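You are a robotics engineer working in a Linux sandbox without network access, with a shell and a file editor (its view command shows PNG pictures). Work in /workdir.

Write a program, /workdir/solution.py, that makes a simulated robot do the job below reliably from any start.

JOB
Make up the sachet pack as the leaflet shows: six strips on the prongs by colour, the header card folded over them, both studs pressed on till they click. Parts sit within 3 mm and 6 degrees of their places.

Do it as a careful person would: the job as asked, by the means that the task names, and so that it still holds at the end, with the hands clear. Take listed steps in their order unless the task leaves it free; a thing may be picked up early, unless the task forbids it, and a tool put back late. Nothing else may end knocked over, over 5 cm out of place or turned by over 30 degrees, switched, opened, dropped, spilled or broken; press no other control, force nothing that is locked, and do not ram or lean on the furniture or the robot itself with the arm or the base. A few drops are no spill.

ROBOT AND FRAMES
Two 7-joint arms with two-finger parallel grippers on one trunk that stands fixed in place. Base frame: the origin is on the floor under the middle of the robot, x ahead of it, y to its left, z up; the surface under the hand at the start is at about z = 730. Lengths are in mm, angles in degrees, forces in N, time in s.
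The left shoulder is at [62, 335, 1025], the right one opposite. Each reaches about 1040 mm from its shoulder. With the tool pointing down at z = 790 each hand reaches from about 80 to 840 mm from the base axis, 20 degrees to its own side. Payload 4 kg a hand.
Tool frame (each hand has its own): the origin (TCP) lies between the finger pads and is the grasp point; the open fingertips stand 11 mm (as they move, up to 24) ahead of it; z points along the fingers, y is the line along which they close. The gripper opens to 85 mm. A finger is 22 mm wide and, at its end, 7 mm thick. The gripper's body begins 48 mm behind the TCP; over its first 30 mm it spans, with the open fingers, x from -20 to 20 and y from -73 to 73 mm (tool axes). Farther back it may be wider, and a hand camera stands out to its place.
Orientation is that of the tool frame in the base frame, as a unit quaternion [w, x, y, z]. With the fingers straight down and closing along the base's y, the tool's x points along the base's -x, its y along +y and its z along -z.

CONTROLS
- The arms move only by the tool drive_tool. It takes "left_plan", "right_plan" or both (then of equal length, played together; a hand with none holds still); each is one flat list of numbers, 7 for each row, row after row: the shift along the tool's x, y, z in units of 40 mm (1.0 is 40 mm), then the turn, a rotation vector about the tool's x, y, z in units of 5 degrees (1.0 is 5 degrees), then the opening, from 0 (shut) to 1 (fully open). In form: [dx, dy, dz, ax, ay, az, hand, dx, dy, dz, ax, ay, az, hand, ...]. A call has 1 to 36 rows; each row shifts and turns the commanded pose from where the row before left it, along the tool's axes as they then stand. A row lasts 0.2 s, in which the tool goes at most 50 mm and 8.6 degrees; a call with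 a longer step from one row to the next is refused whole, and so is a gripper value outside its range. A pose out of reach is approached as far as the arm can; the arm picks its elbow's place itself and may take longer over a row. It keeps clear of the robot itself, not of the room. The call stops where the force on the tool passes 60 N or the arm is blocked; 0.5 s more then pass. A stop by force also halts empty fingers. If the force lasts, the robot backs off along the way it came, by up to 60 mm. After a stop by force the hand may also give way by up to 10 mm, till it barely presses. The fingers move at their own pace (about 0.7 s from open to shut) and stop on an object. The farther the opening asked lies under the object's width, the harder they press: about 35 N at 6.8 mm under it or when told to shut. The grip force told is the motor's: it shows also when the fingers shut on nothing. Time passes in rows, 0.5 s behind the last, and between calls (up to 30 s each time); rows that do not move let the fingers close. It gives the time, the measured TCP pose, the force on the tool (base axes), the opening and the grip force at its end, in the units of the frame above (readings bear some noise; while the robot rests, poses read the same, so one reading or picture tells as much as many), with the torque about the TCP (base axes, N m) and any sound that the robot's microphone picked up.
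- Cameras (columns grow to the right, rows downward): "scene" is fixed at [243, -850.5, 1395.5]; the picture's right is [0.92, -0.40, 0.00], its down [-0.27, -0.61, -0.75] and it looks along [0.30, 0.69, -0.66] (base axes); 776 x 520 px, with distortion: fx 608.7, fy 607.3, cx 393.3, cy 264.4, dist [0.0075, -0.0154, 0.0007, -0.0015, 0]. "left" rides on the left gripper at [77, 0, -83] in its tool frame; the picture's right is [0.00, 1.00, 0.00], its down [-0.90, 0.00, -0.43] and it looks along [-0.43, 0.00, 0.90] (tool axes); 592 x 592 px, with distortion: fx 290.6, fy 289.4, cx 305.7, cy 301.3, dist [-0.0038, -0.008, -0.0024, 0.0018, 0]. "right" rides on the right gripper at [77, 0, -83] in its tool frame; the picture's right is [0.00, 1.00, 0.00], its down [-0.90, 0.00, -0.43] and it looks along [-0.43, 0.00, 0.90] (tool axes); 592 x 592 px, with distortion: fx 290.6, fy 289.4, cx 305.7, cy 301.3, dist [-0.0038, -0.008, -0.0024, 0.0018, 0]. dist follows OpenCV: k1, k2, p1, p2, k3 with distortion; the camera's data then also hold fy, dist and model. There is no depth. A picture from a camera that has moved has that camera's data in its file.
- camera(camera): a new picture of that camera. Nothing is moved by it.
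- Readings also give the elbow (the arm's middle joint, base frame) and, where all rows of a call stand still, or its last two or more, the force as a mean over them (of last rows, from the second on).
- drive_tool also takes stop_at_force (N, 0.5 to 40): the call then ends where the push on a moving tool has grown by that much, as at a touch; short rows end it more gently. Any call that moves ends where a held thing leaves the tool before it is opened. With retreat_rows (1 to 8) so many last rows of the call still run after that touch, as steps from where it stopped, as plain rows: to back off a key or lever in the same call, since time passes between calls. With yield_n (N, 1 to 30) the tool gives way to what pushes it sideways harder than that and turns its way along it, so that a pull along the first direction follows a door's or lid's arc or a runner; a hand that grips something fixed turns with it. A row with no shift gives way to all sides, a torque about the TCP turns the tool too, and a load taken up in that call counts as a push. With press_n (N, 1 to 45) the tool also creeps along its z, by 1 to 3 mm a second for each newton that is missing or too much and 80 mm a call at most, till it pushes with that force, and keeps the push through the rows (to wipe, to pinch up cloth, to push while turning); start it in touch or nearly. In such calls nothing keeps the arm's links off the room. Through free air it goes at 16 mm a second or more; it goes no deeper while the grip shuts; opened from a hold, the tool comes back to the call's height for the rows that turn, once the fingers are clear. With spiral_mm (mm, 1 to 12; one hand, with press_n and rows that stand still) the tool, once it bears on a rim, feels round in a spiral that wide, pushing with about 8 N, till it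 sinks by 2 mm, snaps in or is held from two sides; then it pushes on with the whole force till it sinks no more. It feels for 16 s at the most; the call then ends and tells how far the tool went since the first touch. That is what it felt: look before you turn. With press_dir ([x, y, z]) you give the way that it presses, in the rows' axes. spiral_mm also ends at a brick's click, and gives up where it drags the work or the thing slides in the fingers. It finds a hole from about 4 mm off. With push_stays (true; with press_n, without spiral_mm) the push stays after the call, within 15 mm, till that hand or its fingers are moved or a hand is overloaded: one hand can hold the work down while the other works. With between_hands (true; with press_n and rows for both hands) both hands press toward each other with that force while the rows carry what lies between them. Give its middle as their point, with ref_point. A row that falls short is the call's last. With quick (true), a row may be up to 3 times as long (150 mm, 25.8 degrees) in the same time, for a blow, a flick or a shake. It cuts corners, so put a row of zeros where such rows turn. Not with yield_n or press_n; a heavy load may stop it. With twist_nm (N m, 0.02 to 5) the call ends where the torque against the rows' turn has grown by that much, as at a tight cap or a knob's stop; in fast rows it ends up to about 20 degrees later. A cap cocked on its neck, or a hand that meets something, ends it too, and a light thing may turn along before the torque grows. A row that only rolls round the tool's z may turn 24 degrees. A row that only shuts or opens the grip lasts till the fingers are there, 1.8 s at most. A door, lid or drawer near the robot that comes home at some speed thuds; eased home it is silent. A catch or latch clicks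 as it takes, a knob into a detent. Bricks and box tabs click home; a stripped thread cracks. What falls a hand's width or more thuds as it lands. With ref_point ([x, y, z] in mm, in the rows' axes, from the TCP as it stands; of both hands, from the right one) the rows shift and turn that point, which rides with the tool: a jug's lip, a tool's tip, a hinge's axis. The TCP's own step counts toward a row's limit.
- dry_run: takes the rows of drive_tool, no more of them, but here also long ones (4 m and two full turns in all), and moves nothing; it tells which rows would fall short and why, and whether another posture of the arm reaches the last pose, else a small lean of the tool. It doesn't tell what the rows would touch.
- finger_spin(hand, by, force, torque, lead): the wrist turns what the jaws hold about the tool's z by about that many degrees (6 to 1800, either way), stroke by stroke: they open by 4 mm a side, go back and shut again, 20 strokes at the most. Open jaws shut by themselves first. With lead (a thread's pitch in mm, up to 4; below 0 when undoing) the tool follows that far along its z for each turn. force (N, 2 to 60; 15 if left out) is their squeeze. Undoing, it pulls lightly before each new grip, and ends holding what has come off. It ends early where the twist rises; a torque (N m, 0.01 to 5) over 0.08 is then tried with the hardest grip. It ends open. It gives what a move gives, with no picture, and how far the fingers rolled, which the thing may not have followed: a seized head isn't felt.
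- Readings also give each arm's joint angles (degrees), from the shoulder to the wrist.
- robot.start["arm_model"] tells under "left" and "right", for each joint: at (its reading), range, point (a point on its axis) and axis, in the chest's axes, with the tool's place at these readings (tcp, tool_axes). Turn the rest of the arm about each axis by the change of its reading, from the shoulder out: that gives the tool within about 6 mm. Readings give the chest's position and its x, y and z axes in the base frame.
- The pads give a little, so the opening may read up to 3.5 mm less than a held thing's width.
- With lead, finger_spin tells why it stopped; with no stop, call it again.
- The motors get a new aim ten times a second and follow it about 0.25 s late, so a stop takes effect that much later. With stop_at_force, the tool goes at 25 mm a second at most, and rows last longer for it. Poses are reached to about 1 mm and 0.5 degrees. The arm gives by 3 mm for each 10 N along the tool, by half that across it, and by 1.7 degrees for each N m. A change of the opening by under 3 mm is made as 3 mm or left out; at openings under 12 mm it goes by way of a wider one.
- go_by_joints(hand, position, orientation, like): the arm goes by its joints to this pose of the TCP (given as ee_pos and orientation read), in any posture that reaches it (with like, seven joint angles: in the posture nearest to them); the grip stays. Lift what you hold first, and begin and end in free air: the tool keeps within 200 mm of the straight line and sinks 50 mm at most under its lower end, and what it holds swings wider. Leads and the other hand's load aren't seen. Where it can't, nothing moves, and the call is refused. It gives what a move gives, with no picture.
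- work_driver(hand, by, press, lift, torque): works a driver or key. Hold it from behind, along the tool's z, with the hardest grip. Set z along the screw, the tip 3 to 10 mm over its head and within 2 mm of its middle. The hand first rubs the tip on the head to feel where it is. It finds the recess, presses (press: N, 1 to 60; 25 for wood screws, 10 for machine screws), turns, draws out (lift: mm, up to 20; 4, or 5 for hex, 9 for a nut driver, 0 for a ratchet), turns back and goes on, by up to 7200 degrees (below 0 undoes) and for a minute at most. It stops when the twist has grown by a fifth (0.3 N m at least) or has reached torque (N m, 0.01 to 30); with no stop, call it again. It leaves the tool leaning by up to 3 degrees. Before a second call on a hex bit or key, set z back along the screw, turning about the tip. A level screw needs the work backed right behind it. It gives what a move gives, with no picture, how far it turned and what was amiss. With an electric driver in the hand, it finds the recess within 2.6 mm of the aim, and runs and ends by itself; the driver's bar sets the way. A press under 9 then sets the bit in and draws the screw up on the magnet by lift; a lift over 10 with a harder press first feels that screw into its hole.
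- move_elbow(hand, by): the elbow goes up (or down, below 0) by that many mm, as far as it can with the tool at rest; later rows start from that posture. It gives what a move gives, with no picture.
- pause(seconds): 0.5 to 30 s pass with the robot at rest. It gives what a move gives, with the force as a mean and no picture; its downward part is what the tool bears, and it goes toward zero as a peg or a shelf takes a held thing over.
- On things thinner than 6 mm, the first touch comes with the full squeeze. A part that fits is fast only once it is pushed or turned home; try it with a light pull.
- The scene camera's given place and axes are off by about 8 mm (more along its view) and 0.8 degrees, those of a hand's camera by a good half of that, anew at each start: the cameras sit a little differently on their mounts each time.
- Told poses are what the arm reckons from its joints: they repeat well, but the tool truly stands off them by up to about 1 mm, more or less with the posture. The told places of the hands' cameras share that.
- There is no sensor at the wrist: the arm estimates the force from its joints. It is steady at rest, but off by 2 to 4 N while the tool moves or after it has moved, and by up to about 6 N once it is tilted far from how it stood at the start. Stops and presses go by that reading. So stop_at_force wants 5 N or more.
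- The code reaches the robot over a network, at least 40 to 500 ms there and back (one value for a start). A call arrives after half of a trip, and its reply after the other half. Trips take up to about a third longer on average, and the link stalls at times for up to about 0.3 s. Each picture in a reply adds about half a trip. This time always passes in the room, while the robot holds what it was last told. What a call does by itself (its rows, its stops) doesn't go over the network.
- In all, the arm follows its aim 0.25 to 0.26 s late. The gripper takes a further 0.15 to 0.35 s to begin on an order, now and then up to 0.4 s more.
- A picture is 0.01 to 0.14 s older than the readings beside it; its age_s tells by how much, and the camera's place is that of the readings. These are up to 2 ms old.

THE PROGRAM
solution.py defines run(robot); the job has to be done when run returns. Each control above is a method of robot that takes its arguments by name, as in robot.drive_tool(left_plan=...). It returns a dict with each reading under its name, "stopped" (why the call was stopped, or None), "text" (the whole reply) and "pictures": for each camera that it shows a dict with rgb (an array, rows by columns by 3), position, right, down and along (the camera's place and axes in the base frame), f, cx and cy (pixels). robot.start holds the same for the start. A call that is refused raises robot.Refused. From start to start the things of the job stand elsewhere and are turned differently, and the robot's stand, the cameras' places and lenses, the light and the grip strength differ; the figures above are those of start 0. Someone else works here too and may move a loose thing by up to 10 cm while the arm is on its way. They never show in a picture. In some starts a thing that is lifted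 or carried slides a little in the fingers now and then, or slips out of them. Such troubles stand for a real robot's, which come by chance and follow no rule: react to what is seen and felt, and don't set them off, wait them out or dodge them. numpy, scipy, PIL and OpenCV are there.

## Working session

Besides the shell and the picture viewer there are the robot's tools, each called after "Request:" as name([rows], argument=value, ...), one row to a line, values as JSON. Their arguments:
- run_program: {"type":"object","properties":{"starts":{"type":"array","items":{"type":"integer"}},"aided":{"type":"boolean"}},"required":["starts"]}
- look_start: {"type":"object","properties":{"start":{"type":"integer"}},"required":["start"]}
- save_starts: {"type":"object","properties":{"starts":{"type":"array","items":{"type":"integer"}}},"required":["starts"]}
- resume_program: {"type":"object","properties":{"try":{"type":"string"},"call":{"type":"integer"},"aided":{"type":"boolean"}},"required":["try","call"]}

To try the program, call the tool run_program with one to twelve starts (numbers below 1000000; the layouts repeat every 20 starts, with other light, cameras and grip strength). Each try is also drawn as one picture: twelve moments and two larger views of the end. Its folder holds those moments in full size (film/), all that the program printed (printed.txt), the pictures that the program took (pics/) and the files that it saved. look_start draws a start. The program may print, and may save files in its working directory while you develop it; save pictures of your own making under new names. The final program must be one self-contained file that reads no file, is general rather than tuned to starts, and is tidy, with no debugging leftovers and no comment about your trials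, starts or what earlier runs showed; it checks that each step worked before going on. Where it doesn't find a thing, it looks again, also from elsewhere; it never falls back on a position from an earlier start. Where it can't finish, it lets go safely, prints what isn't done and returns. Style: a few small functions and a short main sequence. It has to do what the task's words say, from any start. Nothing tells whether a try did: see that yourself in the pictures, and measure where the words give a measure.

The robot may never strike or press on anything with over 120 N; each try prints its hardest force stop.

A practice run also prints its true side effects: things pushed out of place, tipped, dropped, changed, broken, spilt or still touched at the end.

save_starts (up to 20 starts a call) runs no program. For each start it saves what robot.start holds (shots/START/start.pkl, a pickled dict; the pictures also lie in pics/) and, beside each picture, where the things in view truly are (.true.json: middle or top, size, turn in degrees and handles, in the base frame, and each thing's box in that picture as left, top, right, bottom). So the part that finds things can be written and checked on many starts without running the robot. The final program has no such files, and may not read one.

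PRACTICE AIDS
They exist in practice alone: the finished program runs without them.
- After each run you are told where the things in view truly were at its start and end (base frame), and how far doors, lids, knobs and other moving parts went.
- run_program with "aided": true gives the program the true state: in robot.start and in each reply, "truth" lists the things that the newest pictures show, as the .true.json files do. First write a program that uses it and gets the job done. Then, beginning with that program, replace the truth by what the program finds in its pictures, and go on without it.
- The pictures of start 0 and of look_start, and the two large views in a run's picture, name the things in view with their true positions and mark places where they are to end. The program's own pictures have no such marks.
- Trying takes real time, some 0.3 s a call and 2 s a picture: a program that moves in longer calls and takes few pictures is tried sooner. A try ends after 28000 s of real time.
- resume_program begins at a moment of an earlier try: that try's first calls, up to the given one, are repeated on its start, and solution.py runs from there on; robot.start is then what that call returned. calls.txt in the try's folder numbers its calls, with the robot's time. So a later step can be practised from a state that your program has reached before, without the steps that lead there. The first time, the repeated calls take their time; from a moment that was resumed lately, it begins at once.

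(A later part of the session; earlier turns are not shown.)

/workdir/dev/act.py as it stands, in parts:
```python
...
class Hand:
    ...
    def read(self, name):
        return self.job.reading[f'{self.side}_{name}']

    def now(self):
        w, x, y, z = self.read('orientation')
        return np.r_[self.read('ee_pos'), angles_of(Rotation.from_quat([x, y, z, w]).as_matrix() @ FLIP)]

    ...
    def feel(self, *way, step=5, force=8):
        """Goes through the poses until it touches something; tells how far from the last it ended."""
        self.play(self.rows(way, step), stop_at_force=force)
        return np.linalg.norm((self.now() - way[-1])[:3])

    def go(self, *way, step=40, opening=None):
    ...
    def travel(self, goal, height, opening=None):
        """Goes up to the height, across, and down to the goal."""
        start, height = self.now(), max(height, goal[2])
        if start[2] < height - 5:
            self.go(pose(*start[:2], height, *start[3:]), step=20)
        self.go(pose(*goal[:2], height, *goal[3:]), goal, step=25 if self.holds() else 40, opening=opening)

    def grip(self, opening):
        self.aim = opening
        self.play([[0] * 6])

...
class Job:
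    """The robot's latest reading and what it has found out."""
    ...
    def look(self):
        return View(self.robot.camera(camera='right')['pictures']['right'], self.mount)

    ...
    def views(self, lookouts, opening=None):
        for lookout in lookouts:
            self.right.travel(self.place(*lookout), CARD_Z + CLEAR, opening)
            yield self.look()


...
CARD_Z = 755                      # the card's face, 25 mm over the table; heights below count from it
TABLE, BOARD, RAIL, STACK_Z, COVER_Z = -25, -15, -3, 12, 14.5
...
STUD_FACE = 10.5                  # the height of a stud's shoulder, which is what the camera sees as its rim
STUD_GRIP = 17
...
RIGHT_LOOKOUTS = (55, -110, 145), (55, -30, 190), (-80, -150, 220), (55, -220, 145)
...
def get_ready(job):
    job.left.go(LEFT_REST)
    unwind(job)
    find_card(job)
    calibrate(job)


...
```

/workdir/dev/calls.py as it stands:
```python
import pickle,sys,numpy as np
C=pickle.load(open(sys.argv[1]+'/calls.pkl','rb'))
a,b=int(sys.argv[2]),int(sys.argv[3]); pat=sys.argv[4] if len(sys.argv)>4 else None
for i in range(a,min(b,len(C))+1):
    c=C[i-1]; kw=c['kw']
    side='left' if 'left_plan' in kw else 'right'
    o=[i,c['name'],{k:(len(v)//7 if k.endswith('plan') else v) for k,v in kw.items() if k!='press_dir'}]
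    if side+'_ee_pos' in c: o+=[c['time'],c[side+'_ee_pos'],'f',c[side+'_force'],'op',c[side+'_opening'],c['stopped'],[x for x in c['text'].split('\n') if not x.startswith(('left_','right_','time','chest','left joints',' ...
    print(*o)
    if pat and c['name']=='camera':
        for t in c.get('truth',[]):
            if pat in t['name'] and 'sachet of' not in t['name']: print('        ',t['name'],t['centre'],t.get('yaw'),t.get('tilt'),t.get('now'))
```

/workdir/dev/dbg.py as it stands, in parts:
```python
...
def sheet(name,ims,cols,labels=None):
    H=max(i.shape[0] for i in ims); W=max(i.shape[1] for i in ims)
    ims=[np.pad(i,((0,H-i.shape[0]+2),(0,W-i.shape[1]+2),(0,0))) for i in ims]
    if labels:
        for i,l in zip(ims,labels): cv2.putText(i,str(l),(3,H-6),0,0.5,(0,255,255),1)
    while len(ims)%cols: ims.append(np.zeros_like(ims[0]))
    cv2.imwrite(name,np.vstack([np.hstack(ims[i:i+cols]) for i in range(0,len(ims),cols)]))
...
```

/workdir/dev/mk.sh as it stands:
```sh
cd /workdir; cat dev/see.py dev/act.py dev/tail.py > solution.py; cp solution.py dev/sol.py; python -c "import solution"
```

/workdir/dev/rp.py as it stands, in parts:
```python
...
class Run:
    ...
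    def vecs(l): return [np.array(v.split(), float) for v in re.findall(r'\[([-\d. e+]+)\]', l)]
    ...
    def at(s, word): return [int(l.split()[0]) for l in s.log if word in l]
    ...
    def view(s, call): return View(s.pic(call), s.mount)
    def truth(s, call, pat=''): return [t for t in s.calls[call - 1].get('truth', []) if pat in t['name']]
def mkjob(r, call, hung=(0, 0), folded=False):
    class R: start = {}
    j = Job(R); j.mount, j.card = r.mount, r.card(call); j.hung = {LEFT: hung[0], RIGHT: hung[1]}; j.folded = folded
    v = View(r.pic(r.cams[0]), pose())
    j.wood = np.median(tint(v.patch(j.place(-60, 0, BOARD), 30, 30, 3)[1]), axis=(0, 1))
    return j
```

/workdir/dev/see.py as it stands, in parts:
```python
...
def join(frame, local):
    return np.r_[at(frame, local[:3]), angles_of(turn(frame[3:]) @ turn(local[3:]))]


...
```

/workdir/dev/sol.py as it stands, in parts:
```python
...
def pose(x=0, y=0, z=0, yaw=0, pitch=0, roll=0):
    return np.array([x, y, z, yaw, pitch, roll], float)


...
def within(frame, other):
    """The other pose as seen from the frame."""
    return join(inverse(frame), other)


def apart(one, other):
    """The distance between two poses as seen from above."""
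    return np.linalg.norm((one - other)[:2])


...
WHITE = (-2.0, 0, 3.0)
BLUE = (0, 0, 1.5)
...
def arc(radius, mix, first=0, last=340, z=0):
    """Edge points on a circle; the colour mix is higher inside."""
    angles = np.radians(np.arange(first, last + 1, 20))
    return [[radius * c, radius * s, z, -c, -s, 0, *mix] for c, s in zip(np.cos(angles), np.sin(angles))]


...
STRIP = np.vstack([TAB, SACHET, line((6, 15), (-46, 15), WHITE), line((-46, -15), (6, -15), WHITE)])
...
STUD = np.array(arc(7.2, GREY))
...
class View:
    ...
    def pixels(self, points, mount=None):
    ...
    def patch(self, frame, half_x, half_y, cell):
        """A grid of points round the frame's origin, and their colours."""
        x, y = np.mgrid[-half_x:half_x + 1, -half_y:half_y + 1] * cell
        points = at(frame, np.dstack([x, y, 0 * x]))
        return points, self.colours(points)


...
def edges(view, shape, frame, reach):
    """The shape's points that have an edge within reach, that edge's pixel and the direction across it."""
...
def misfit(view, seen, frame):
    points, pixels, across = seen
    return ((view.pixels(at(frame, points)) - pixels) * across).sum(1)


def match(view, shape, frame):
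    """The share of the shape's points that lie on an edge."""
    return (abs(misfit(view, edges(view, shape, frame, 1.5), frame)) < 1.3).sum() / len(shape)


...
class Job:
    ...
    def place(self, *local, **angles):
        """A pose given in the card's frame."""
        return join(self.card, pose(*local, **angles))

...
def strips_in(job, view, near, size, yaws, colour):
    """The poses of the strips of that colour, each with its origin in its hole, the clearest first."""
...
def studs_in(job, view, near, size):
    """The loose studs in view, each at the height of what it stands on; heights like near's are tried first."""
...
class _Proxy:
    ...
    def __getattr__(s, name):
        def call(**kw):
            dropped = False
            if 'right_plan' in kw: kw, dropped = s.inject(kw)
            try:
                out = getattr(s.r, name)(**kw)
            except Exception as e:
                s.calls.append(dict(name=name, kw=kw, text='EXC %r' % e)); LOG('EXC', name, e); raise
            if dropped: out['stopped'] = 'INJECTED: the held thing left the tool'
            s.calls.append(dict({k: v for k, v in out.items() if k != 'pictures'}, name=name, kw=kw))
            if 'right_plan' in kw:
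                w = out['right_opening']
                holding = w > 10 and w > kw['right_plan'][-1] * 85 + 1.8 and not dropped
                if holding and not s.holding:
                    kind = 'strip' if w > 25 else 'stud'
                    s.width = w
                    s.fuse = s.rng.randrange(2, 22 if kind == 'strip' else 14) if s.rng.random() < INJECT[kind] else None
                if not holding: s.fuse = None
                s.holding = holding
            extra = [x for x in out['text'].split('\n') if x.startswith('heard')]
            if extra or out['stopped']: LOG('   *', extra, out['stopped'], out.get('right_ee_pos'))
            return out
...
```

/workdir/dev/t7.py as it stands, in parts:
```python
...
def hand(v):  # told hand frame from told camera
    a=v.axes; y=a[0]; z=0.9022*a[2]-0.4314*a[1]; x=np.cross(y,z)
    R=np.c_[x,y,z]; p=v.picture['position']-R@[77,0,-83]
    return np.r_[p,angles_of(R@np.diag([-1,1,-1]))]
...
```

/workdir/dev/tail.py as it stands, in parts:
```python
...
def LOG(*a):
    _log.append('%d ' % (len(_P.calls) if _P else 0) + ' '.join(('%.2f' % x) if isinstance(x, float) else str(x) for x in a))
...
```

```bash
cd /workdir; python dev/calls.py runs/021_start113 193 197 | cut -c1-220; python dev/calls.py runs/021_start113 206 209 | cut -c1-220; cat dev/dbg.py; python - <<'E'
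import sys; sys.path.insert(0,'/workdir/dev')
from rp import *
r=Run('020_start5'); ims=[];lab=[]
for c in (332,334,354,356,373,375,393,395,412,414,437,452):
    v=r.view(c); h=pose(*r.calls[c-1]['right_ee_pos'])
    t=min(r.truth(c,'stud'),key=lambda t:apart(pose(*t['centre']),h))
    p=v.pixels(np.array(t['centre'],float)).astype(int)
    im=v.picture['rgb'][p[1]-40:p[1]+40,p[0]-40:p[0]+40]
    ims.append(cv2.resize(im,None,fx=2.6,fy=2.6,interpolation=cv2.INTER_CUBIC)); lab.append('%d y%d t%s'%(c,t['yaw'],t.get('tilt')))
    print(c,t)
sheet('v/a.png',ims,6,lab)
E
```

```text
193 drive_tool {'left_plan': 14} 254.7 [536.9, -111.0, 837.9] f [1.8, 1.3, -3.1] op 85.2 None []
194 drive_tool {'left_plan': 3} 255.9 [539.2, -139.1, 806.7] f [2.1, -0.3, -3.1] op 85.2 None []
195 drive_tool {'left_plan': 5, 'stop_at_force': 8} 257.8 [539.8, -158.1, 791.9] f [3.0, 1.8, -2.9] op 85.2 stopped in row 5 (left hand): the force on the tool changed by as much as was asked; the commanded pose now lies
196 drive_tool {'left_plan': 3} 259.0 [538.8, -152.6, 801.8] f [0.5, -0.9, -3.3] op 85.2 None []
197 drive_tool {'left_plan': 15} 262.7 [400.2, 330.8, 1049.2] f [2.6, 2.1, -1.3] op 85.2 None []
206 drive_tool {'left_plan': 14} 279.0 [538.6, -109.8, 838.8] f [1.1, 1.9, -2.6] op 85.2 None []
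207 drive_tool {'left_plan': 3} 280.4 [538.7, -140.5, 806.8] f [2.3, 2.4, -3.4] op 85.2 None []
208 drive_tool {'left_plan': 5, 'stop_at_force': 8} 282.1 [538.7, -160.8, 786.7] f [2.5, 1.1, -1.0] op 85.2 None []
209 drive_tool {'left_plan': 11} 284.9 [501.1, -162.4, 823.0] f [5.0, 0.3, -2.1] op 85.2 None []
from see import *
from vis import load
np.set_printoptions(precision=2,suppress=True,linewidth=200)
def top(view,pose,x0,x1,y0,y1,s=10,shape=None,mix=None,grid=0,gain=1):
    xs=np.arange(x0,x1,1/s); ys=np.arange(y0,y1,1/s)
    X=np.stack([*np.meshgrid(xs,ys,indexing='ij'),np.zeros((len(xs),len(ys)))],-1)
    c=view.colours(at(pose,X))
    if mix is None: im=np.clip((c-8)*gain,0,255).astype(np.uint8)[:,:,::-1].copy()
    else:
        v=c@mix/c.mean(2); im=cv2.cvtColor(np.clip((v-np.median(v))*70+128,0,255).astype(np.uint8),cv2.COLOR_GRAY2BGR)
    if grid:
        for x in range(int(np.ceil(x0/grid))*grid,int(x1),grid):
            r=int((x-x0)*s); im[r,::4]=(255,255,0); cv2.putText(im,str(x),(0,r),0,0.4,(255,255,0),1)
        for y in range(int(np.ceil(y0/grid))*grid,int(y1),grid):
            k=int((y-y0)*s); im[::4,k]=(255,255,0); cv2.putText(im,str(y),(k,12),0,0.4,(255,255,0),1)
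    if shape is not None:
        for p in shape: cv2.circle(im,(int(round((p[1]-y0)*s)),int(round((p[0]-x0)*s))),1,(255,0,255),-1)
    return im
def sheet(name,ims,cols,labels=None):
    H=max(i.shape[0] for i in ims); W=max(i.shape[1] for i in ims)
    ims=[np.pad(i,((0,H-i.shape[0]+2),(0,W-i.shape[1]+2),(0,0))) for i in ims]
    if labels:
        for i,l in zip(ims,labels): cv2.putText(i,str(l),(3,H-6),0,0.5,(0,255,255),1)
    while len(ims)%cols: ims.append(np.zeros_like(ims[0]))
    cv2.imwrite(name,np.vstack([np.hstack(ims[i:i+cols]) for i in range(0,len(ims),cols)]))
def truth(d,name):
    return [t for t in d['truth'] if t['name']==name]Traceback (most recent call last):
  File "<stdin>", line 5, in <module>
KeyError: 'right_ee_pos'
```

View /workdir/v/a.png

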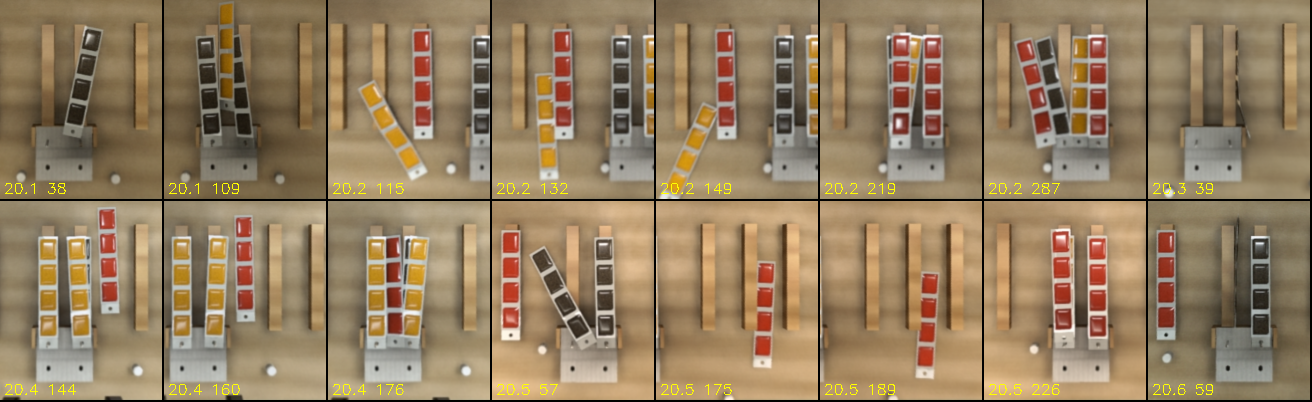

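```bash
cd /workdir; cat > dev/studpics.py <<'E'
import sys; sys.path.insert(0,'/workdir/dev')
from rp import *
r=Run(sys.argv[1]); ims=[];lab=[]
for c in map(int,sys.argv[2:]):
    v=r.view(c); h=pose(*r.calls[c-2]['right_ee_pos'])
    t=min(r.truth(c,'stud'),key=lambda t:apart(pose(*t['centre']),h))
    p=v.pixels(np.array(t['centre'],float)).astype(int)
    im=np.pad(v.picture['rgb'],((40,40),(40,40),(0,0)))[p[1]:p[1]+80,p[0]:p[0]+80,::-1]
    ims.append(cv2.resize(im,None,fx=2.6,fy=2.6,interpolation=cv2.INTER_CUBIC)); lab.append('%d y%d t%s'%(c,t['yaw'],t.get('tilt')))
sheet('v/a.png',ims,6,lab)
E
python dev/studpics.py 020_start5 332 334 354 356 373 375 393 395 412 414 437 452
```

```text
(no output)
```

View /workdir/v/a.png

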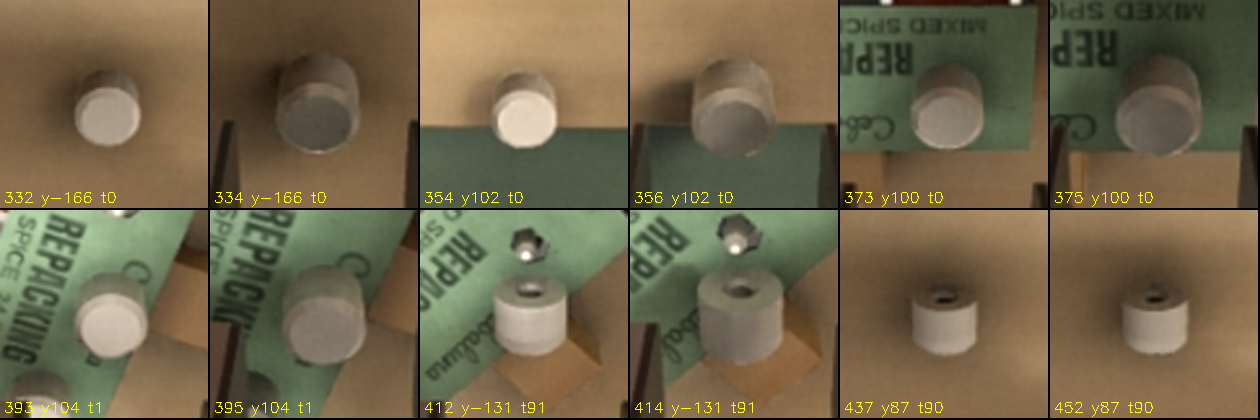

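```bash
cd /workdir; for s in 1 3 4 6; do echo == $s; n=$(grep INJECTED runs/020_start$s/log.txt | tail -1 | cut -d' ' -f1); awk -v n=$n '$1>n' runs/020_start$s/log.txt | grep -v RETRY | head -4 | cut -c1-170; done; cat > dev/t1.py <<'E'
import sys; sys.path.insert(0,'/workdir/dev')
from rp import *
for s,call,hung,colour in (('020_start3',39,(0,0),'pepper'),('020_start6',59,(1,0),'pepper'),('020_start1',109,(1,1),'turmeric')):
    r=Run(s); job=mkjob(r,call,hung)
    for c in [c for c in r.cams if c>call][:(10 if s[-1]=='3' else 4)]:
        v=r.view(c)
        st=strips_in(job,v,job.place(-70,0,-4),(190,430),range(0,360,5),colour)
        print(s,c,within(job.card,pose(*r.calls[c-2]['right_ee_pos']))[:3].round(),[(within(job.card,x).round(),round(match(v,STRIP,x),2)) for x in st])
E
python dev/t1.py
```

```text
== 1
110    * [] stopped in row 27 (right hand): the force on the tool changed by as much as was asked; the commanded pose now lies on the row's line, as far along as the tool
132 strip [-50.79  -3.29  -5.1   -0.11   0.12  34.37] 0.87 None
139 strip [-51.21  -3.14  -4.07   0.4    0.97  35.13] 0.86 None
160 strip [-50.71  -3.33  -4.79  -0.02   0.38  34.45] 0.87 None
== 3
202 NOT DONE the strip is no longer where it was
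== 4
177    * [] stopped in row 8 (right hand): the force on the tool changed by as much as was asked; the commanded pose now lies on the row's line, as far along as the tool 
185 strip [ 0.62  4.23 10.36  1.63 -6.85 21.8 ] 0.80 None
192 strip [ 0.82  3.84 10.21  1.55 -7.33 22.17] 0.78 None
199 strip [ 0.6   3.8  10.5   1.67 -6.37 22.26] 0.81 None
== 6
190 NOT DONE the strip is no longer where it was
020_start3 46 [-61.  -0. 291.] [(array([  -5., -193.,   -1.,    0.,   -0.,   -2.]), np.float64(0.98))]
020_start3 48 [-40. 171. 190.] []
020_start3 50 [ -40. -171.  189.] [(array([  -7., -193.,    2.,   -0.,   -0.,   -1.]), np.float64(1.0))]
020_start3 52 [-40.  62. 189.] [(array([  -6., -192.,    0.,   -0.,   -0.,   -1.]), np.float64(1.0))]
020_start3 54 [-40. -61. 190.] [(array([  -6., -192.,    1.,    0.,   -1.,   -1.]), np.float64(0.98))]
020_start3 56 [-40. 271. 189.] [(array([-9., 53., -1., 23., -8.,  4.]), np.float64(0.85))]
020_start3 58 [-18.  48.  83.] []
020_start3 63 [-60.   1. 290.] [(array([  -7., -191.,    3.,    1.,   -1.,   -1.]), np.float64(0.96))]
020_start3 65 [-40. 170. 190.] []
020_start3 67 [ -40. -171.  191.] [(array([  -7., -193.,    2.,   -0.,    1.,    2.]), np.float64(1.0))]
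020_start6 66 [-60.   0. 290.] [(array([ 2., 26.,  9.,  1.,  3.,  2.]), np.float64(0.89))]
020_start6 68 [-40. 169. 189.] [(array([ 4., 27.,  4.,  1., -2., -1.]), np.float64(0.89)), (array([-30., -15.,  -1.,   9., -12.,  18.]), np.float64(0.86))]
020_start6 70 [-41. -16.  86.] []
020_start6 75 [-60.  -1. 290.] [(array([ 5., 26.,  2.,  0., -1.,  1.]), np.float64(0.88))]
020_start1 116 [-60.  -0. 290.] [(array([  -5., -261.,   -2.,   -0.,   -1.,   -2.]), np.float64(0.88)), (array([-51.,  -3.,  -4.,   0., -16., -34.]), np.float64(0.74))]
020_start1 118 [-61.  -2.  82.] []
020_start1 123 [-60.  -0. 290.] [(array([  -6., -260.,   -1.,    0.,   -1.,   -1.]), np.float64(0.87)), (array([-51.,  -3.,  -4.,  -2., -15., -28.]), np.float64(0.77))]
020_start1 125 [-60.  -2.  82.] [(array([-56.,  -4.,   5.,   2.,   9.,  26.]), np.float64(0.83))]
```

View /workdir/runs/020_start6/film/11_306s.png

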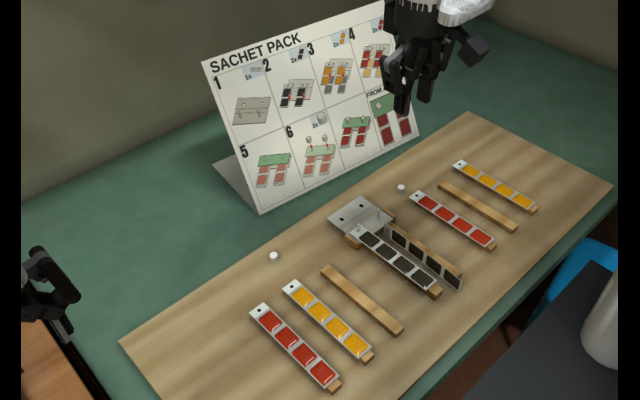

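```bash
cd /workdir; cat > dev/exp.py <<'E'


def run(robot):
    job = Job(robot); hand = job.right
    get_ready(job)
    def where():
        T = robot.calls[-1]['truth']
        t = min([t for t in T if 'stud' in t['name']], key=lambda t: t['centre'][1])
        LOG('truth', t['centre'], t['yaw'], t.get('tilt'))
        return pose(*t['centre'][:2], CARD_Z + BOARD + STUD_FACE)
    for k in range(9):
        for view in job.views(RIGHT_LOOKOUTS[:2], opening=85):
            stud = where()
        for yaw in 0, -45, -90:
            hand.travel(pose(*stud[:2], CARD_Z + 75, yaw), CARD_Z + 75, opening=28)
            job.look(); stud = where()
        stud[3] = -90
        hand.go(stud + pose(z=STUD_GRIP + 18), step=15)
        job.look(); stud = where(); stud[3] = -90
        hand.feel(stud + pose(z=STUD_GRIP))
        hand.grip(0)
        LOG('width', hand.read('opening'))
        hand.go(stud + pose(z=60)); job.look()
        goal = join(job.place(60, -110, BOARD + 10, yaw=-90, pitch=65), pose(z=STUD_GRIP + 4.5))
        hand.travel(goal + pose(z=12), CARD_Z + 50)
        LOG('feel', hand.feel(goal, step=3, force=6))
        hand.grip(22)
        hand.go(hand.now() + pose(z=40), step=10)
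E
cat dev/see.py dev/act.py dev/exp.py dev/tail.py > solution.py; python -c "import solution"
```

```text
(no output)
```

Request:
run_program(starts=[0,4,19], aided=true)

```text
start 0: the program ran to its end; ended at 347 s after 222 calls; force stops 0; side effects: none; picture: runs/022_start0/film.png
truly, at the start (base frame, mm): pepper strip middle [500.0, -155.0, 754.0], turned -90.0 degrees; pepper strip middle [500.0, -473.0, 754.0], turned -90.0 degrees; turmeric strip middle [500.0, -87.0, 754.0], turned -90.0 degrees; turmeric strip middle [500.0, -541.0, 754.0], turned -90.0 degrees; chilli strip middle [500.0, -19.0, 754.0], turned -90.0 degrees; chilli strip middle [500.0, -405.0, 754.0], turned -90.0 degrees; fastener stud middle [554.0, -124.0, 746.0], turned 31.0 degrees; fastener stud middle [552.0, -434.0, 746.0], turned -39.0 degrees; header card middle [526.0, -280.0, 764.0], turned -90.0 degrees; header card spine middle [551.0, -280.0, 755.0], turned to -0.0 degrees (shut 90.0, open 0.0); sachet pack work board middle [455.0, -280.0, 744.0], turned -90.0 degrees; header card front middle [576.0, -280.0, 755.0], turned to -0.0 degrees (shut 90.0, open 0.0); second sachet of the other chilli strip middle [452.0, -405.0, 754.0], turned to 0.0 degrees (shut -60.0, open 60.0); third sachet of the other chilli strip middle [412.0, -405.0, 754.0], turned to -0.0 degrees (shut -60.0, open 60.0); second sachet of the first pepper strip middle [452.0, -155.0, 754.0], turned to 0.0 degrees (shut -60.0, open 60.0); third sachet of the first pepper strip middle [412.0, -155.0, 754.0], turned to -0.0 degrees (shut -60.0, open 60.0)
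truly, at the end (base frame, mm): pepper strip middle [500.0, -155.0, 754.0], turned -90.0 degrees; pepper strip middle [500.0, -473.0, 754.0], turned -90.0 degrees; turmeric strip middle [500.0, -87.0, 754.0], turned -90.0 degrees; turmeric strip middle [500.0, -541.0, 754.0], turned -90.0 degrees; chilli strip middle [500.0, -19.0, 754.0], turned -90.0 degrees; chilli strip middle [500.0, -405.0, 754.0], turned -90.0 degrees; fastener stud middle [554.0, -124.0, 746.0], turned 31.0 degrees; fastener stud middle [586.0, -396.0, 748.0], turned 0.0 degrees; header card front middle [576.0, -280.0, 755.0], turned to -0.0 degrees (shut 90.0, open 0.0); second sachet of the other chilli strip middle [452.0, -405.0, 754.0], turned to 0.0 degrees (shut -60.0, open 60.0); header card spine middle [551.0, -280.0, 755.0], turned to -0.0 degrees (shut 90.0, open 0.0); header card middle [526.0, -280.0, 764.0], turned -90.0 degrees; second sachet of the other pepper strip middle [452.0, -473.0, 754.0], turned to 0.0 degrees (shut -60.0, open 60.0); third sachet of the other chilli strip middle [412.0, -405.0, 754.0], turned to -0.0 degrees (shut -60.0, open 60.0); third sachet of the other pepper strip middle [412.0, -473.0, 754.0], turned to -0.0 degrees (shut -60.0, open 60.0); second sachet of the other turmeric strip middle [452.0, -541.0, 754.0], turned to 0.0 degrees (shut -60.0, open 60.0)
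truly, parts that move: header card spine turns from 90 (shut) to 0 (open) degrees: -0 at the start, -0 to -0 on the way, -0 at the end; header card front turns from 90 (shut) to 0 (open) degrees: -0 at the start, -0 to -0 on the way, -0 at the end; second sachet of the other chilli strip turns from -60 (shut) to 60 (open) degrees: 0 at the start, 0 to 0 on the way, 0 at the end; third sachet of the other chilli strip turns from -60 (shut) to 60 (open) degrees: -0 at the start, -0 to -0 on the way, -0 at the end; second sachet of the first pepper strip turns from -60 (shut) to 60 (open) degrees: 0 at the start, 0 to 0 on the way, 0 at the end; third sachet of the first pepper strip turns from -60 (shut) to 60 (open) degrees: -0 at the start, -0 to -0 on the way, -0 at the end; last sachet of the first pepper strip turns from -60 (shut) to 60 (open) degrees: 0 at the start, 0 to 0 on the way, 0 at the end; second sachet of the first turmeric strip turns from -60 (shut) to 60 (open) degrees: 0 at the start, 0 to 0 on the way, 0 at the end
retries 0 injected 0

start 4: the program ran to its end; ended at 300 s after 222 calls; force stops 0; side effects: none; picture: runs/022_start4/film.png
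truly, at the start (base frame, mm): pepper strip middle [450.0, -55.0, 754.0], turned -90.0 degrees; pepper strip middle [450.0, -373.0, 754.0], turned -90.0 degrees; turmeric strip middle [450.0, 13.0, 754.0], turned -90.0 degrees; turmeric strip middle [450.0, -441.0, 754.0], turned -90.0 degrees; chilli strip middle [450.0, 81.0, 754.0], turned -90.0 degrees; chilli strip middle [450.0, -305.0, 754.0], turned -90.0 degrees; fastener stud middle [530.0, -61.0, 746.0], turned 168.0 degrees; fastener stud middle [563.0, -294.0, 746.0], turned 14.0 degrees; second sachet of the first chilli strip middle [402.0, 81.0, 754.0], turned to 0.0 degrees (shut -60.0, open 60.0); second sachet of the first turmeric strip middle [402.0, 13.0, 754.0], turned to 0.0 degrees (shut -60.0, open 60.0); third sachet of the first chilli strip middle [362.0, 81.0, 754.0], turned to -0.0 degrees (shut -60.0, open 60.0); third sachet of the first turmeric strip middle [362.0, 13.0, 754.0], turned to -0.0 degrees (shut -60.0, open 60.0); last sachet of the first chilli strip middle [322.0, 81.0, 754.0], turned to 0.0 degrees (shut -60.0, open 60.0); second sachet of the first pepper strip middle [402.0, -55.0, 754.0], turned to 0.0 degrees (shut -60.0, open 60.0); header card middle [476.0, -180.0, 764.0], turned -90.0 degrees; last sachet of the first turmeric strip middle [322.0, 13.0, 754.0], turned to 0.0 degrees (shut -60.0, open 60.0)
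truly, at the end (base frame, mm): pepper strip middle [450.0, -55.0, 754.0], turned -90.0 degrees; pepper strip middle [450.0, -373.0, 754.0], turned -90.0 degrees; turmeric strip middle [450.0, 13.0, 754.0], turned -90.0 degrees; turmeric strip middle [450.0, -441.0, 754.0], turned -90.0 degrees; chilli strip middle [450.0, 81.0, 754.0], turned -90.0 degrees; chilli strip middle [450.0, -305.0, 754.0], turned -90.0 degrees; fastener stud middle [530.0, -61.0, 746.0], turned 168.0 degrees; fastener stud middle [536.0, -295.0, 746.0], turned 11.0 degrees; header card front middle [526.0, -180.0, 755.0], turned to -0.0 degrees (shut 90.0, open 0.0); header card spine middle [501.0, -180.0, 755.0], turned to -0.0 degrees (shut 90.0, open 0.0); second sachet of the other chilli strip middle [402.0, -305.0, 754.0], turned to 0.0 degrees (shut -60.0, open 60.0); header card middle [476.0, -180.0, 764.0], turned -90.0 degrees; second sachet of the other pepper strip middle [402.0, -373.0, 754.0], turned to 0.0 degrees (shut -60.0, open 60.0); third sachet of the other chilli strip middle [362.0, -305.0, 754.0], turned to -0.0 degrees (shut -60.0, open 60.0); third sachet of the other pepper strip middle [362.0, -373.0, 754.0], turned to -0.0 degrees (shut -60.0, open 60.0); second sachet of the other turmeric strip middle [402.0, -441.0, 754.0], turned to 0.0 degrees (shut -60.0, open 60.0)
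truly, parts that move: second sachet of the first chilli strip turns from -60 (shut) to 60 (open) degrees: 0 at the start, 0 to 0 on the way, 0 at the end; second sachet of the first turmeric strip turns from -60 (shut) to 60 (open) degrees: 0 at the start, 0 to 0 on the way, 0 at the end; third sachet of the first chilli strip turns from -60 (shut) to 60 (open) degrees: -0 at the start, -0 to -0 on the way, -0 at the end; third sachet of the first turmeric strip turns from -60 (shut) to 60 (open) degrees: -0 at the start, -0 to -0 on the way, -0 at the end; last sachet of the first chilli strip turns from -60 (shut) to 60 (open) degrees: 0 at the start, 0 to 0 on the way, 0 at the end; second sachet of the first pepper strip turns from -60 (shut) to 60 (open) degrees: 0 at the start, 0 to 0 on the way, 0 at the end; last sachet of the first turmeric strip turns from -60 (shut) to 60 (open) degrees: 0 at the start, 0 to 0 on the way, 0 at the end; kitchen scale tare button slides from 0 (shut) to 2 (open) mm: -0 at the start, -0 to -0 on the way, -0 at the end
retries 0 injected 0

start 19: the program ran to its end; ended at 303 s after 222 calls; force stops 0; side effects: none; picture: runs/022_start19/film.png
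truly, at the start (base frame, mm): pepper strip middle [450.0, -205.0, 754.0], turned -90.0 degrees; pepper strip middle [450.0, -523.0, 754.0], turned -90.0 degrees; turmeric strip middle [450.0, -137.0, 754.0], turned -90.0 degrees; turmeric strip middle [450.0, -591.0, 754.0], turned -90.0 degrees; chilli strip middle [450.0, -69.0, 754.0], turned -90.0 degrees; chilli strip middle [450.0, -455.0, 754.0], turned -90.0 degrees; fastener stud middle [545.0, -206.0, 746.0], turned -152.0 degrees; fastener stud middle [574.0, -493.0, 746.0], turned -165.0 degrees; third sachet of the first chilli strip middle [362.0, -69.0, 754.0], turned to -0.0 degrees (shut -60.0, open 60.0); second sachet of the first chilli strip middle [402.0, -69.0, 754.0], turned to 0.0 degrees (shut -60.0, open 60.0); last sachet of the first chilli strip middle [322.0, -69.0, 754.0], turned to 0.0 degrees (shut -60.0, open 60.0); third sachet of the first turmeric strip middle [362.0, -137.0, 754.0], turned to -0.0 degrees (shut -60.0, open 60.0); second sachet of the first turmeric strip middle [402.0, -137.0, 754.0], turned to 0.0 degrees (shut -60.0, open 60.0); last sachet of the first turmeric strip middle [322.0, -137.0, 754.0], turned to 0.0 degrees (shut -60.0, open 60.0); second sachet of the other chilli strip middle [402.0, -455.0, 754.0], turned to 0.0 degrees (shut -60.0, open 60.0); header card middle [476.0, -330.0, 764.0], turned -90.0 degrees
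truly, at the end (base frame, mm): pepper strip middle [450.0, -205.0, 754.0], turned -90.0 degrees; pepper strip middle [450.0, -523.0, 754.0], turned -90.0 degrees; turmeric strip middle [450.0, -137.0, 754.0], turned -90.0 degrees; turmeric strip middle [450.0, -591.0, 754.0], turned -90.0 degrees; chilli strip middle [450.0, -69.0, 754.0], turned -90.0 degrees; chilli strip middle [450.0, -455.0, 754.0], turned -90.0 degrees; fastener stud middle [545.0, -206.0, 746.0], turned -152.0 degrees; fastener stud middle [537.0, -444.0, 748.0], turned -178.0 degrees; header card front middle [526.0, -330.0, 755.0], turned to -0.0 degrees (shut 90.0, open 0.0); second sachet of the other chilli strip middle [402.0, -455.0, 754.0], turned to 0.0 degrees (shut -60.0, open 60.0); header card spine middle [501.0, -330.0, 755.0], turned to -0.0 degrees (shut 90.0, open 0.0); header card middle [476.0, -330.0, 764.0], turned -90.0 degrees; second sachet of the other pepper strip middle [402.0, -523.0, 754.0], turned to 0.0 degrees (shut -60.0, open 60.0); third sachet of the other chilli strip middle [362.0, -455.0, 754.0], turned to -0.0 degrees (shut -60.0, open 60.0); third sachet of the other pepper strip middle [362.0, -523.0, 754.0], turned to -0.0 degrees (shut -60.0, open 60.0); sachet pack work board middle [405.0, -330.0, 744.0], turned -90.0 degrees
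truly, parts that move: third sachet of the first chilli strip turns from -60 (shut) to 60 (open) degrees: -0 at the start, -0 to -0 on the way, -0 at the end; second sachet of the first chilli strip turns from -60 (shut) to 60 (open) degrees: 0 at the start, 0 to 0 on the way, 0 at the end; last sachet of the first chilli strip turns from -60 (shut) to 60 (open) degrees: 0 at the start, 0 to 0 on the way, 0 at the end; third sachet of the first turmeric strip turns from -60 (shut) to 60 (open) degrees: -0 at the start, -0 to -0 on the way, -0 at the end; second sachet of the first turmeric strip turns from -60 (shut) to 60 (open) degrees: 0 at the start, 0 to 0 on the way, 0 at the end; last sachet of the first turmeric strip turns from -60 (shut) to 60 (open) degrees: 0 at the start, 0 to 0 on the way, 0 at the end; second sachet of the other chilli strip turns from -60 (shut) to 60 (open) degrees: 0 at the start, 0 to 0 on the way, 0 at the end; kitchen scale tare button slides from 0 (shut) to 2 (open) mm: -0 at the start, -0 to -0 on the way, -0 at the end
retries 0 injected 0
```

```bash
cd /workdir; for s in 0 4 19; do awk '/width/{printf "%s w%s | ", last, $3} /feel/{printf "f%s; ", $3} /truth/{last=$6" "$7}' runs/022_start$s/log.txt; echo; done; python - <<'E'
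import sys; sys.path.insert(0,'/workdir/dev')
from rp import *
r=Run('022_start4'); cs=[c for c in r.cams if c>=r.at('truth')[0]][:28]
print(cs)
import subprocess; subprocess.run('sed -i "s/ims,6,lab/ims,7,lab/; s/fx=2.6,fy=2.6/fx=2,fy=2/" dev/studpics.py; python dev/studpics.py 022_start4 '+' '.join(map(str,cs)),shell=True)
E
```

```text
-39.00 0 w14.70 | f1.52; -1.00 90 w14.70 | f0.96; 33.00 180 w14.70 | f1.32; -20.00 90 w17.10 | f1.29; 72.00 0 w14.70 | f1.21; -2.00 90 w14.70 | f1.30; -77.00 180 w14.70 | f1.19; 0.00 90 w14.70 | f1.15; 80.00 0 w14.70 | f0.94; 
11.00 0 w0.00 | f1.61; 9.00 0 w14.80 | f1.53; 0.00 90 w14.80 | f1.68; -9.00 180 w14.80 | f1.22; 1.00 90 w14.80 | f1.24; 10.00 0 w14.80 | f1.56; 0.00 90 w14.80 | f1.44; -10.00 180 w14.80 | f1.62; 0.00 90 w14.80 | f1.29; 
-165.00 0 w14.90 | f1.33; -178.00 90 w14.90 | f1.55; 169.00 180 w14.90 | f1.30; -180.00 90 w14.90 | f1.19; -167.00 0 w14.90 | f1.24; -179.00 90 w14.90 | f1.29; 169.00 180 w14.90 | f1.42; -180.00 90 w14.90 | f1.38; -162.00 0 w14.90 | f1.42; 
[27, 30, 32, 34, 36, 38, 42, 49, 52, 54, 56, 58, 60, 64, 71, 74, 76, 78, 80, 82, 86, 93, 96, 98, 100, 102, 104, 108]
```

View /workdir/v/a.png

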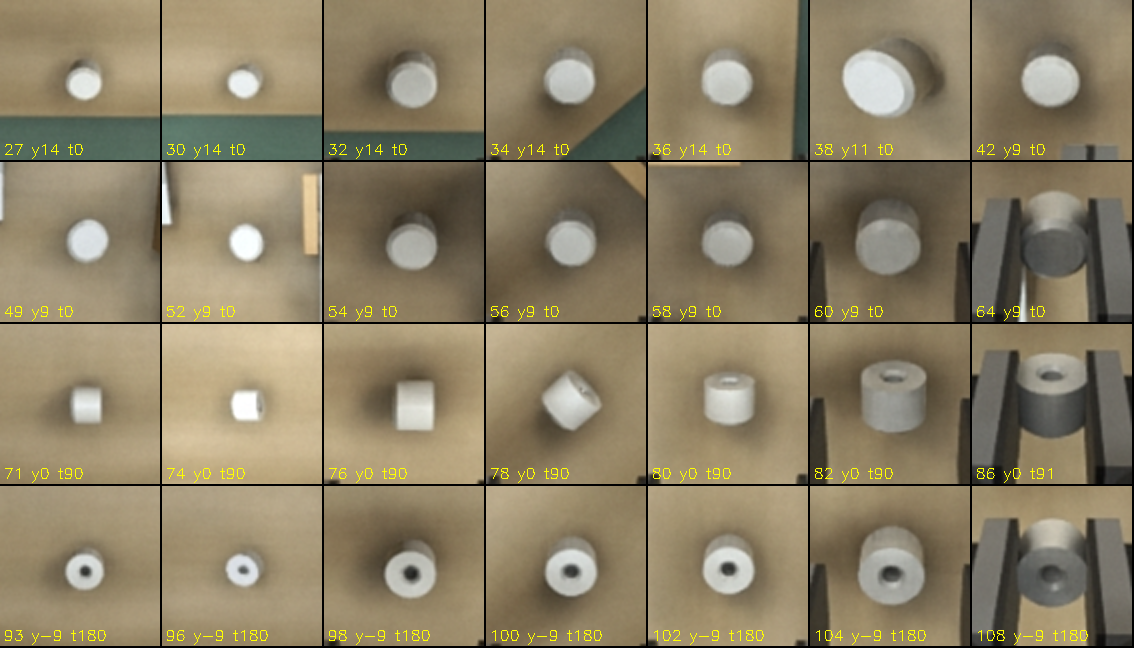

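```bash
cd /workdir; cat > dev/t2.py <<'E'
import sys; sys.path.insert(0,'/workdir/dev')
from rp import *
from collections import defaultdict
R=defaultdict(list)
for s in ('022_start0','022_start4','022_start19'):
    r=Run(s); job=mkjob(r,30); job.folded=True
    for c in [c for c in r.cams if c>=r.at('truth')[0]]:
        v=r.view(c); t=min(r.truth(c,'stud'),key=lambda t:t['centre'][1]); h=pose(*r.calls[c-2]['right_ee_pos'])
        if r.calls[c-2]['right_opening']<20: continue
        z=h[2]-CARD_Z; kind='far' if z>100 else 'mid' if z>60 else 'near'
        near=pose(*t['centre'][:2],CARD_Z+BOARD+STUD_FACE)
        if apart(h,near)>10 and kind!='far': continue
        st=[x for x in studs_in(job,v,near,(35,35)) if apart(x,near)<10]
        tilt=int(round(t.get('tilt')/90))*90
        if not st: R[tilt,kind].append((0,np.nan,np.nan,np.nan)); continue
        x=st[0]; top_=v.patch(x,4,4,1)[1].mean(2)
        R[tilt,kind].append((1,apart(x,near),match(v,STUD,x),top_.min()/np.median(top_)))
for k in sorted(R):
    a=np.array(R[k]); print(k,len(a),'found',a[:,0].sum(),'err',np.nanmax(a[:,1]).round(1),'match',np.nanpercentile(a[:,2],[0,25,50,75,100]).round(2),'dark',np.nanpercentile(a[:,3],[0,50,100]).round(2))
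E
cp dev/sol.py /tmp/x; sh dev/mk.sh; python dev/t2.py 2>&1 | grep -v -i warn
```

```text
  a=np.array(R[k]); print(k,len(a),'found',a[:,0].sum(),'err',np.nanmax(a[:,1]).round(1),'match',np.nanpercentile(a[:,2],[0,25,50,75,100]).round(2),'dark',np.nanpercentile(a[:,3],[0,50,100]).round(2))
  return _nanquantile_unchecked(
(0, 'far') 18 found 18.0 err 3.4 match [0.22 0.62 0.72 0.82 1.  ] dark [0.55 0.91 0.96]
(0, 'mid') 27 found 27.0 err 4.3 match [0.17 0.44 0.67 0.78 0.94] dark [0.59 0.89 0.95]
(0, 'near') 8 found 1.0 err 1.5 match [0.78 0.78 0.78 0.78 0.78] dark [0.96 0.96 0.96]
(90, 'far') 24 found 24.0 err 2.8 match [0.17 0.49 0.67 0.72 0.83] dark [0.68 0.88 0.97]
(90, 'mid') 36 found 33.0 err 5.2 match [0.22 0.39 0.44 0.61 0.78] dark [0.32 0.88 0.96]
(90, 'near') 11 found 1.0 err 1.1 match [0.67 0.67 0.67 0.67 0.67] dark [0.84 0.84 0.84]
(180, 'far') 12 found 12.0 err 2.6 match [0.44 0.6  0.67 0.79 1.  ] dark [0.24 0.42 0.56]
(180, 'mid') 18 found 16.0 err 2.5 match [0.39 0.53 0.61 0.67 0.72] dark [0.23 0.3  0.39]
(180, 'near') 6 found 0.0 err nan match [nan nan nan nan nan] dark [nan nan nan]
```

```bash
cd /workdir; cat > dev/t2.py <<'E'
import sys,warnings; sys.path.insert(0,'/workdir/dev'); warnings.simplefilter('ignore')
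from rp import *
from collections import defaultdict
for rad,mix in ((7.2,BLUE),(7.0,WHITE),(7.3,WHITE)):
  sol.STUD=STUD=np.array(arc(rad,mix)); print(rad,mix)
  R=defaultdict(list)
  for s in ('022_start0','022_start4','022_start19'):
    r=Run(s); job=mkjob(r,30); job.folded=True
    for c in [c for c in r.cams if c>=r.at('truth')[0]]:
        v=r.view(c); t=min(r.truth(c,'stud'),key=lambda t:t['centre'][1]); h=pose(*r.calls[c-2]['right_ee_pos'])
        z=h[2]-CARD_Z; kind='far' if z>100 else 'mid' if z>60 else 'near'
        if r.calls[c-2]['right_opening']<20 or kind=='near': continue
        near=pose(*t['centre'][:2],CARD_Z+BOARD+STUD_FACE)
        if apart(h,near)>10 and kind!='far': continue
        st=[x for x in studs_in(job,v,near,(35,35)) if apart(x,near)<10]
        tilt=int(round(t.get('tilt')/90))*90
        if not st: R[tilt,kind].append((0,np.nan,np.nan,np.nan)); continue
        x=st[0]; top_=v.patch(x,4,4,1)[1].mean(2)
        R[tilt,kind].append((1,apart(x,near),match(v,STUD,x),top_.min()/np.median(top_)))
  for k in sorted(R):
    a=np.array(R[k]); print(' ',k,len(a),'found',a[:,0].sum(),'err',np.nanmax(a[:,1]).round(1),'match',np.nanpercentile(a[:,2],[0,25,50,75,100]).round(2),'dark',np.nanpercentile(a[:,3],[0,50,100]).round(2))
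E
python dev/t2.py
```

```text
7.2 (0, 0, 1.5)
  (0, 'far') 18 found 18.0 err 2.2 match [0.94 1.   1.   1.   1.  ] dark [0.88 0.92 0.97]
  (0, 'mid') 27 found 27.0 err 2.5 match [0.83 0.97 1.   1.   1.  ] dark [0.78 0.92 0.97]
  (90, 'far') 24 found 24.0 err 2.9 match [0.61 0.72 0.83 0.83 0.94] dark [0.8  0.89 0.98]
  (90, 'mid') 36 found 33.0 err 3.1 match [0.39 0.5  0.56 0.72 0.89] dark [0.66 0.88 0.96]
  (180, 'far') 12 found 12.0 err 1.6 match [0.94 1.   1.   1.   1.  ] dark [0.21 0.42 0.56]
  (180, 'mid') 18 found 16.0 err 1.7 match [0.72 0.78 0.83 0.9  1.  ] dark [0.23 0.29 0.38]
7.0 (-2.0, 0, 3.0)
  (0, 'far') 18 found 18.0 err 2.3 match [1. 1. 1. 1. 1.] dark [0.86 0.92 0.96]
  (0, 'mid') 27 found 27.0 err 2.6 match [0.67 0.83 0.89 0.94 1.  ] dark [0.73 0.92 0.97]
  (90, 'far') 24 found 24.0 err 2.6 match [0.56 0.71 0.78 0.83 0.94] dark [0.76 0.89 0.97]
  (90, 'mid') 36 found 33.0 err 3.1 match [0.33 0.56 0.61 0.67 0.78] dark [0.76 0.88 0.96]
  (180, 'far') 12 found 12.0 err 1.9 match [0.67 0.72 0.83 0.96 1.  ] dark [0.21 0.43 0.55]
  (180, 'mid') 18 found 16.0 err 1.9 match [0.56 0.56 0.61 0.61 0.67] dark [0.23 0.28 0.39]
7.3 (-2.0, 0, 3.0)
  (0, 'far') 18 found 18.0 err 2.2 match [1. 1. 1. 1. 1.] dark [0.87 0.92 0.97]
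  (0, 'mid') 27 found 27.0 err 2.5 match [0.83 1.   1.   1.   1.  ] dark [0.79 0.91 0.96]
  (90, 'far') 24 found 24.0 err 2.4 match [0.61 0.72 0.78 0.83 0.94] dark [0.77 0.89 0.97]
  (90, 'mid') 36 found 33.0 err 2.9 match [0.39 0.5  0.56 0.67 0.78] dark [0.77 0.88 0.96]
  (180, 'far') 12 found 12.0 err 1.7 match [1. 1. 1. 1. 1.] dark [0.21 0.42 0.56]
  (180, 'mid') 18 found 16.0 err 1.7 match [0.94 0.94 0.97 1.   1.  ] dark [0.23 0.29 0.38]
```

```bash
cd /workdir; cat > dev/t3.py <<'E'
import sys,warnings; sys.path.insert(0,'/workdir/dev'); warnings.simplefilter('ignore')
from rp import *
from collections import defaultdict
D=[]
for s in ('022_start0','022_start4','022_start19'):
    r=Run(s); job=mkjob(r,30); job.folded=True
    for c in [c for c in r.cams if c>=r.at('truth')[0]]:
        v=r.view(c); t=min(r.truth(c,'stud'),key=lambda t:t['centre'][1]); h=pose(*r.calls[c-2]['right_ee_pos'])
        near=pose(*t['centre'][:2],CARD_Z+BOARD+STUD_FACE)
        if not 60<h[2]-CARD_Z<100 or r.calls[c-2]['right_opening']<20 or apart(h,near)>10: continue
        D.append((int(round(t.get('tilt')/90))*90,s,c,job,v,near))
for d in sorted(glob.glob('runs/021*')+glob.glob('runs/018*')+['runs/019_start7','runs/020_start5']):
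    r=Run(d[5:])
    for c in r.at('stud at'):
        if c not in r.cams or r.calls[c-2]['right_opening']>32: continue
        c=r.cams[r.cams.index(c)-1]; v=r.view(c); job=mkjob(r,c,(3,3),True)
        l=[l for l in r.log if l.startswith('%d   stud ['%c)]; h=pose(*r.calls[c-2]['right_ee_pos'])
        near=min([job.place(*r.vecs(x)[0]) for x in l],key=lambda p:apart(p,h))
        D.append((90 if (d[5:],c)==('020_start5',412) else 0 if near[2]<CARD_Z else 1,d[5:],c,job,v,near))
def rough(v,x):
    m=abs(misfit(v,edges(v,STUD,x,1.5),x)); return (np.minimum(m,1.5).sum()+1.5*(len(STUD)-len(m)))/len(STUD)
for rad,mix in ((7.2,BLUE),(7.3,BLUE),(7.4,(-1,0,2.3))):
  sol.STUD=STUD=np.array(arc(rad,mix)); print(rad,mix)
  R=defaultdict(list)
  for tilt,s,c,job,v,near in D:
        st=[x for x in studs_in(job,v,near,(35,35)) if apart(x,near)<10]
        if not st: R[tilt].append((0,np.nan,np.nan,np.nan)); continue
        x=st[0]; top_=v.patch(x,4,4,1)[1].mean(2)
        R[tilt].append((1,match(v,STUD,x),rough(v,x),top_.min()/np.median(top_)))
  for k in sorted(R):
    a=np.array(R[k]); print(' ',k,len(a),'found',a[:,0].sum(),*[np.nanpercentile(a[:,i],[0,10,50,90,100]).round(2) for i in (1,2,3)])
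E
python dev/t3.py
```

```text
Traceback (most recent call last):
  File "/workdir/dev/t3.py", line 15, in <module>
    if c not in r.cams or r.calls[c-2]['right_opening']>32: continue
                          ~~~~~~~~~~~~^^^^^^^^^^^^^^^^^
KeyError: 'right_opening'
```

```bash
cd /workdir; sed -i "s/r.calls\[c-2\]\['right_opening'\]>32/r.calls[c-2].get('right_opening',85)>32/" dev/t3.py; python dev/t3.py
```

```text
7.2 (0, 0, 1.5)
  0 68 found 68.0 [0.61 0.89 1.   1.   1.  ] [0.22 0.29 0.43 0.55 0.73] [0.74 0.82 0.9  0.95 0.97]
  1 5 found 5.0 [0.44 0.44 0.67 0.9  0.94] [0.42 0.51 0.78 0.99 0.99] [0.83 0.84 0.88 0.9  0.91]
  90 37 found 34.0 [0.39 0.46 0.56 0.87 0.89] [0.64 0.73 0.92 1.02 1.07] [0.66 0.78 0.88 0.93 0.96]
  180 18 found 16.0 [0.72 0.72 0.83 0.97 1.  ] [0.63 0.64 0.72 0.76 0.76] [0.23 0.24 0.29 0.34 0.38]
7.3 (0, 0, 1.5)
  0 68 found 68.0 [0.61 0.83 1.   1.   1.  ] [0.16 0.21 0.35 0.5  0.77] [0.74 0.8  0.89 0.95 0.97]
  1 5 found 5.0 [0.44 0.49 0.78 0.92 0.94] [0.38 0.46 0.75 0.98 0.98] [0.83 0.84 0.86 0.9  0.92]
  90 37 found 34.0 [0.39 0.44 0.58 0.78 0.83] [0.58 0.7  0.93 1.04 1.07] [0.64 0.8  0.88 0.93 0.96]
  180 18 found 16.0 [0.94 0.94 1.   1.   1.  ] [0.5  0.5  0.58 0.62 0.62] [0.23 0.23 0.29 0.35 0.38]
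7.4 (-1, 0, 2.3)
  0 68 found 68.0 [0.67 0.83 1.   1.   1.  ] [0.12 0.18 0.29 0.45 0.7 ] [0.74 0.79 0.89 0.94 0.96]
  1 5 found 5.0 [0.33 0.42 0.83 0.87 0.89] [0.33 0.41 0.62 1.05 1.15] [0.81 0.82 0.87 0.91 0.93]
  90 37 found 34.0 [0.33 0.44 0.61 0.78 0.83] [0.56 0.65 0.89 1.02 1.12] [0.57 0.8  0.87 0.92 0.96]
  180 18 found 16.0 [0.94 1.   1.   1.   1.  ] [0.35 0.35 0.43 0.49 0.51] [0.22 0.24 0.28 0.35 0.37]
```

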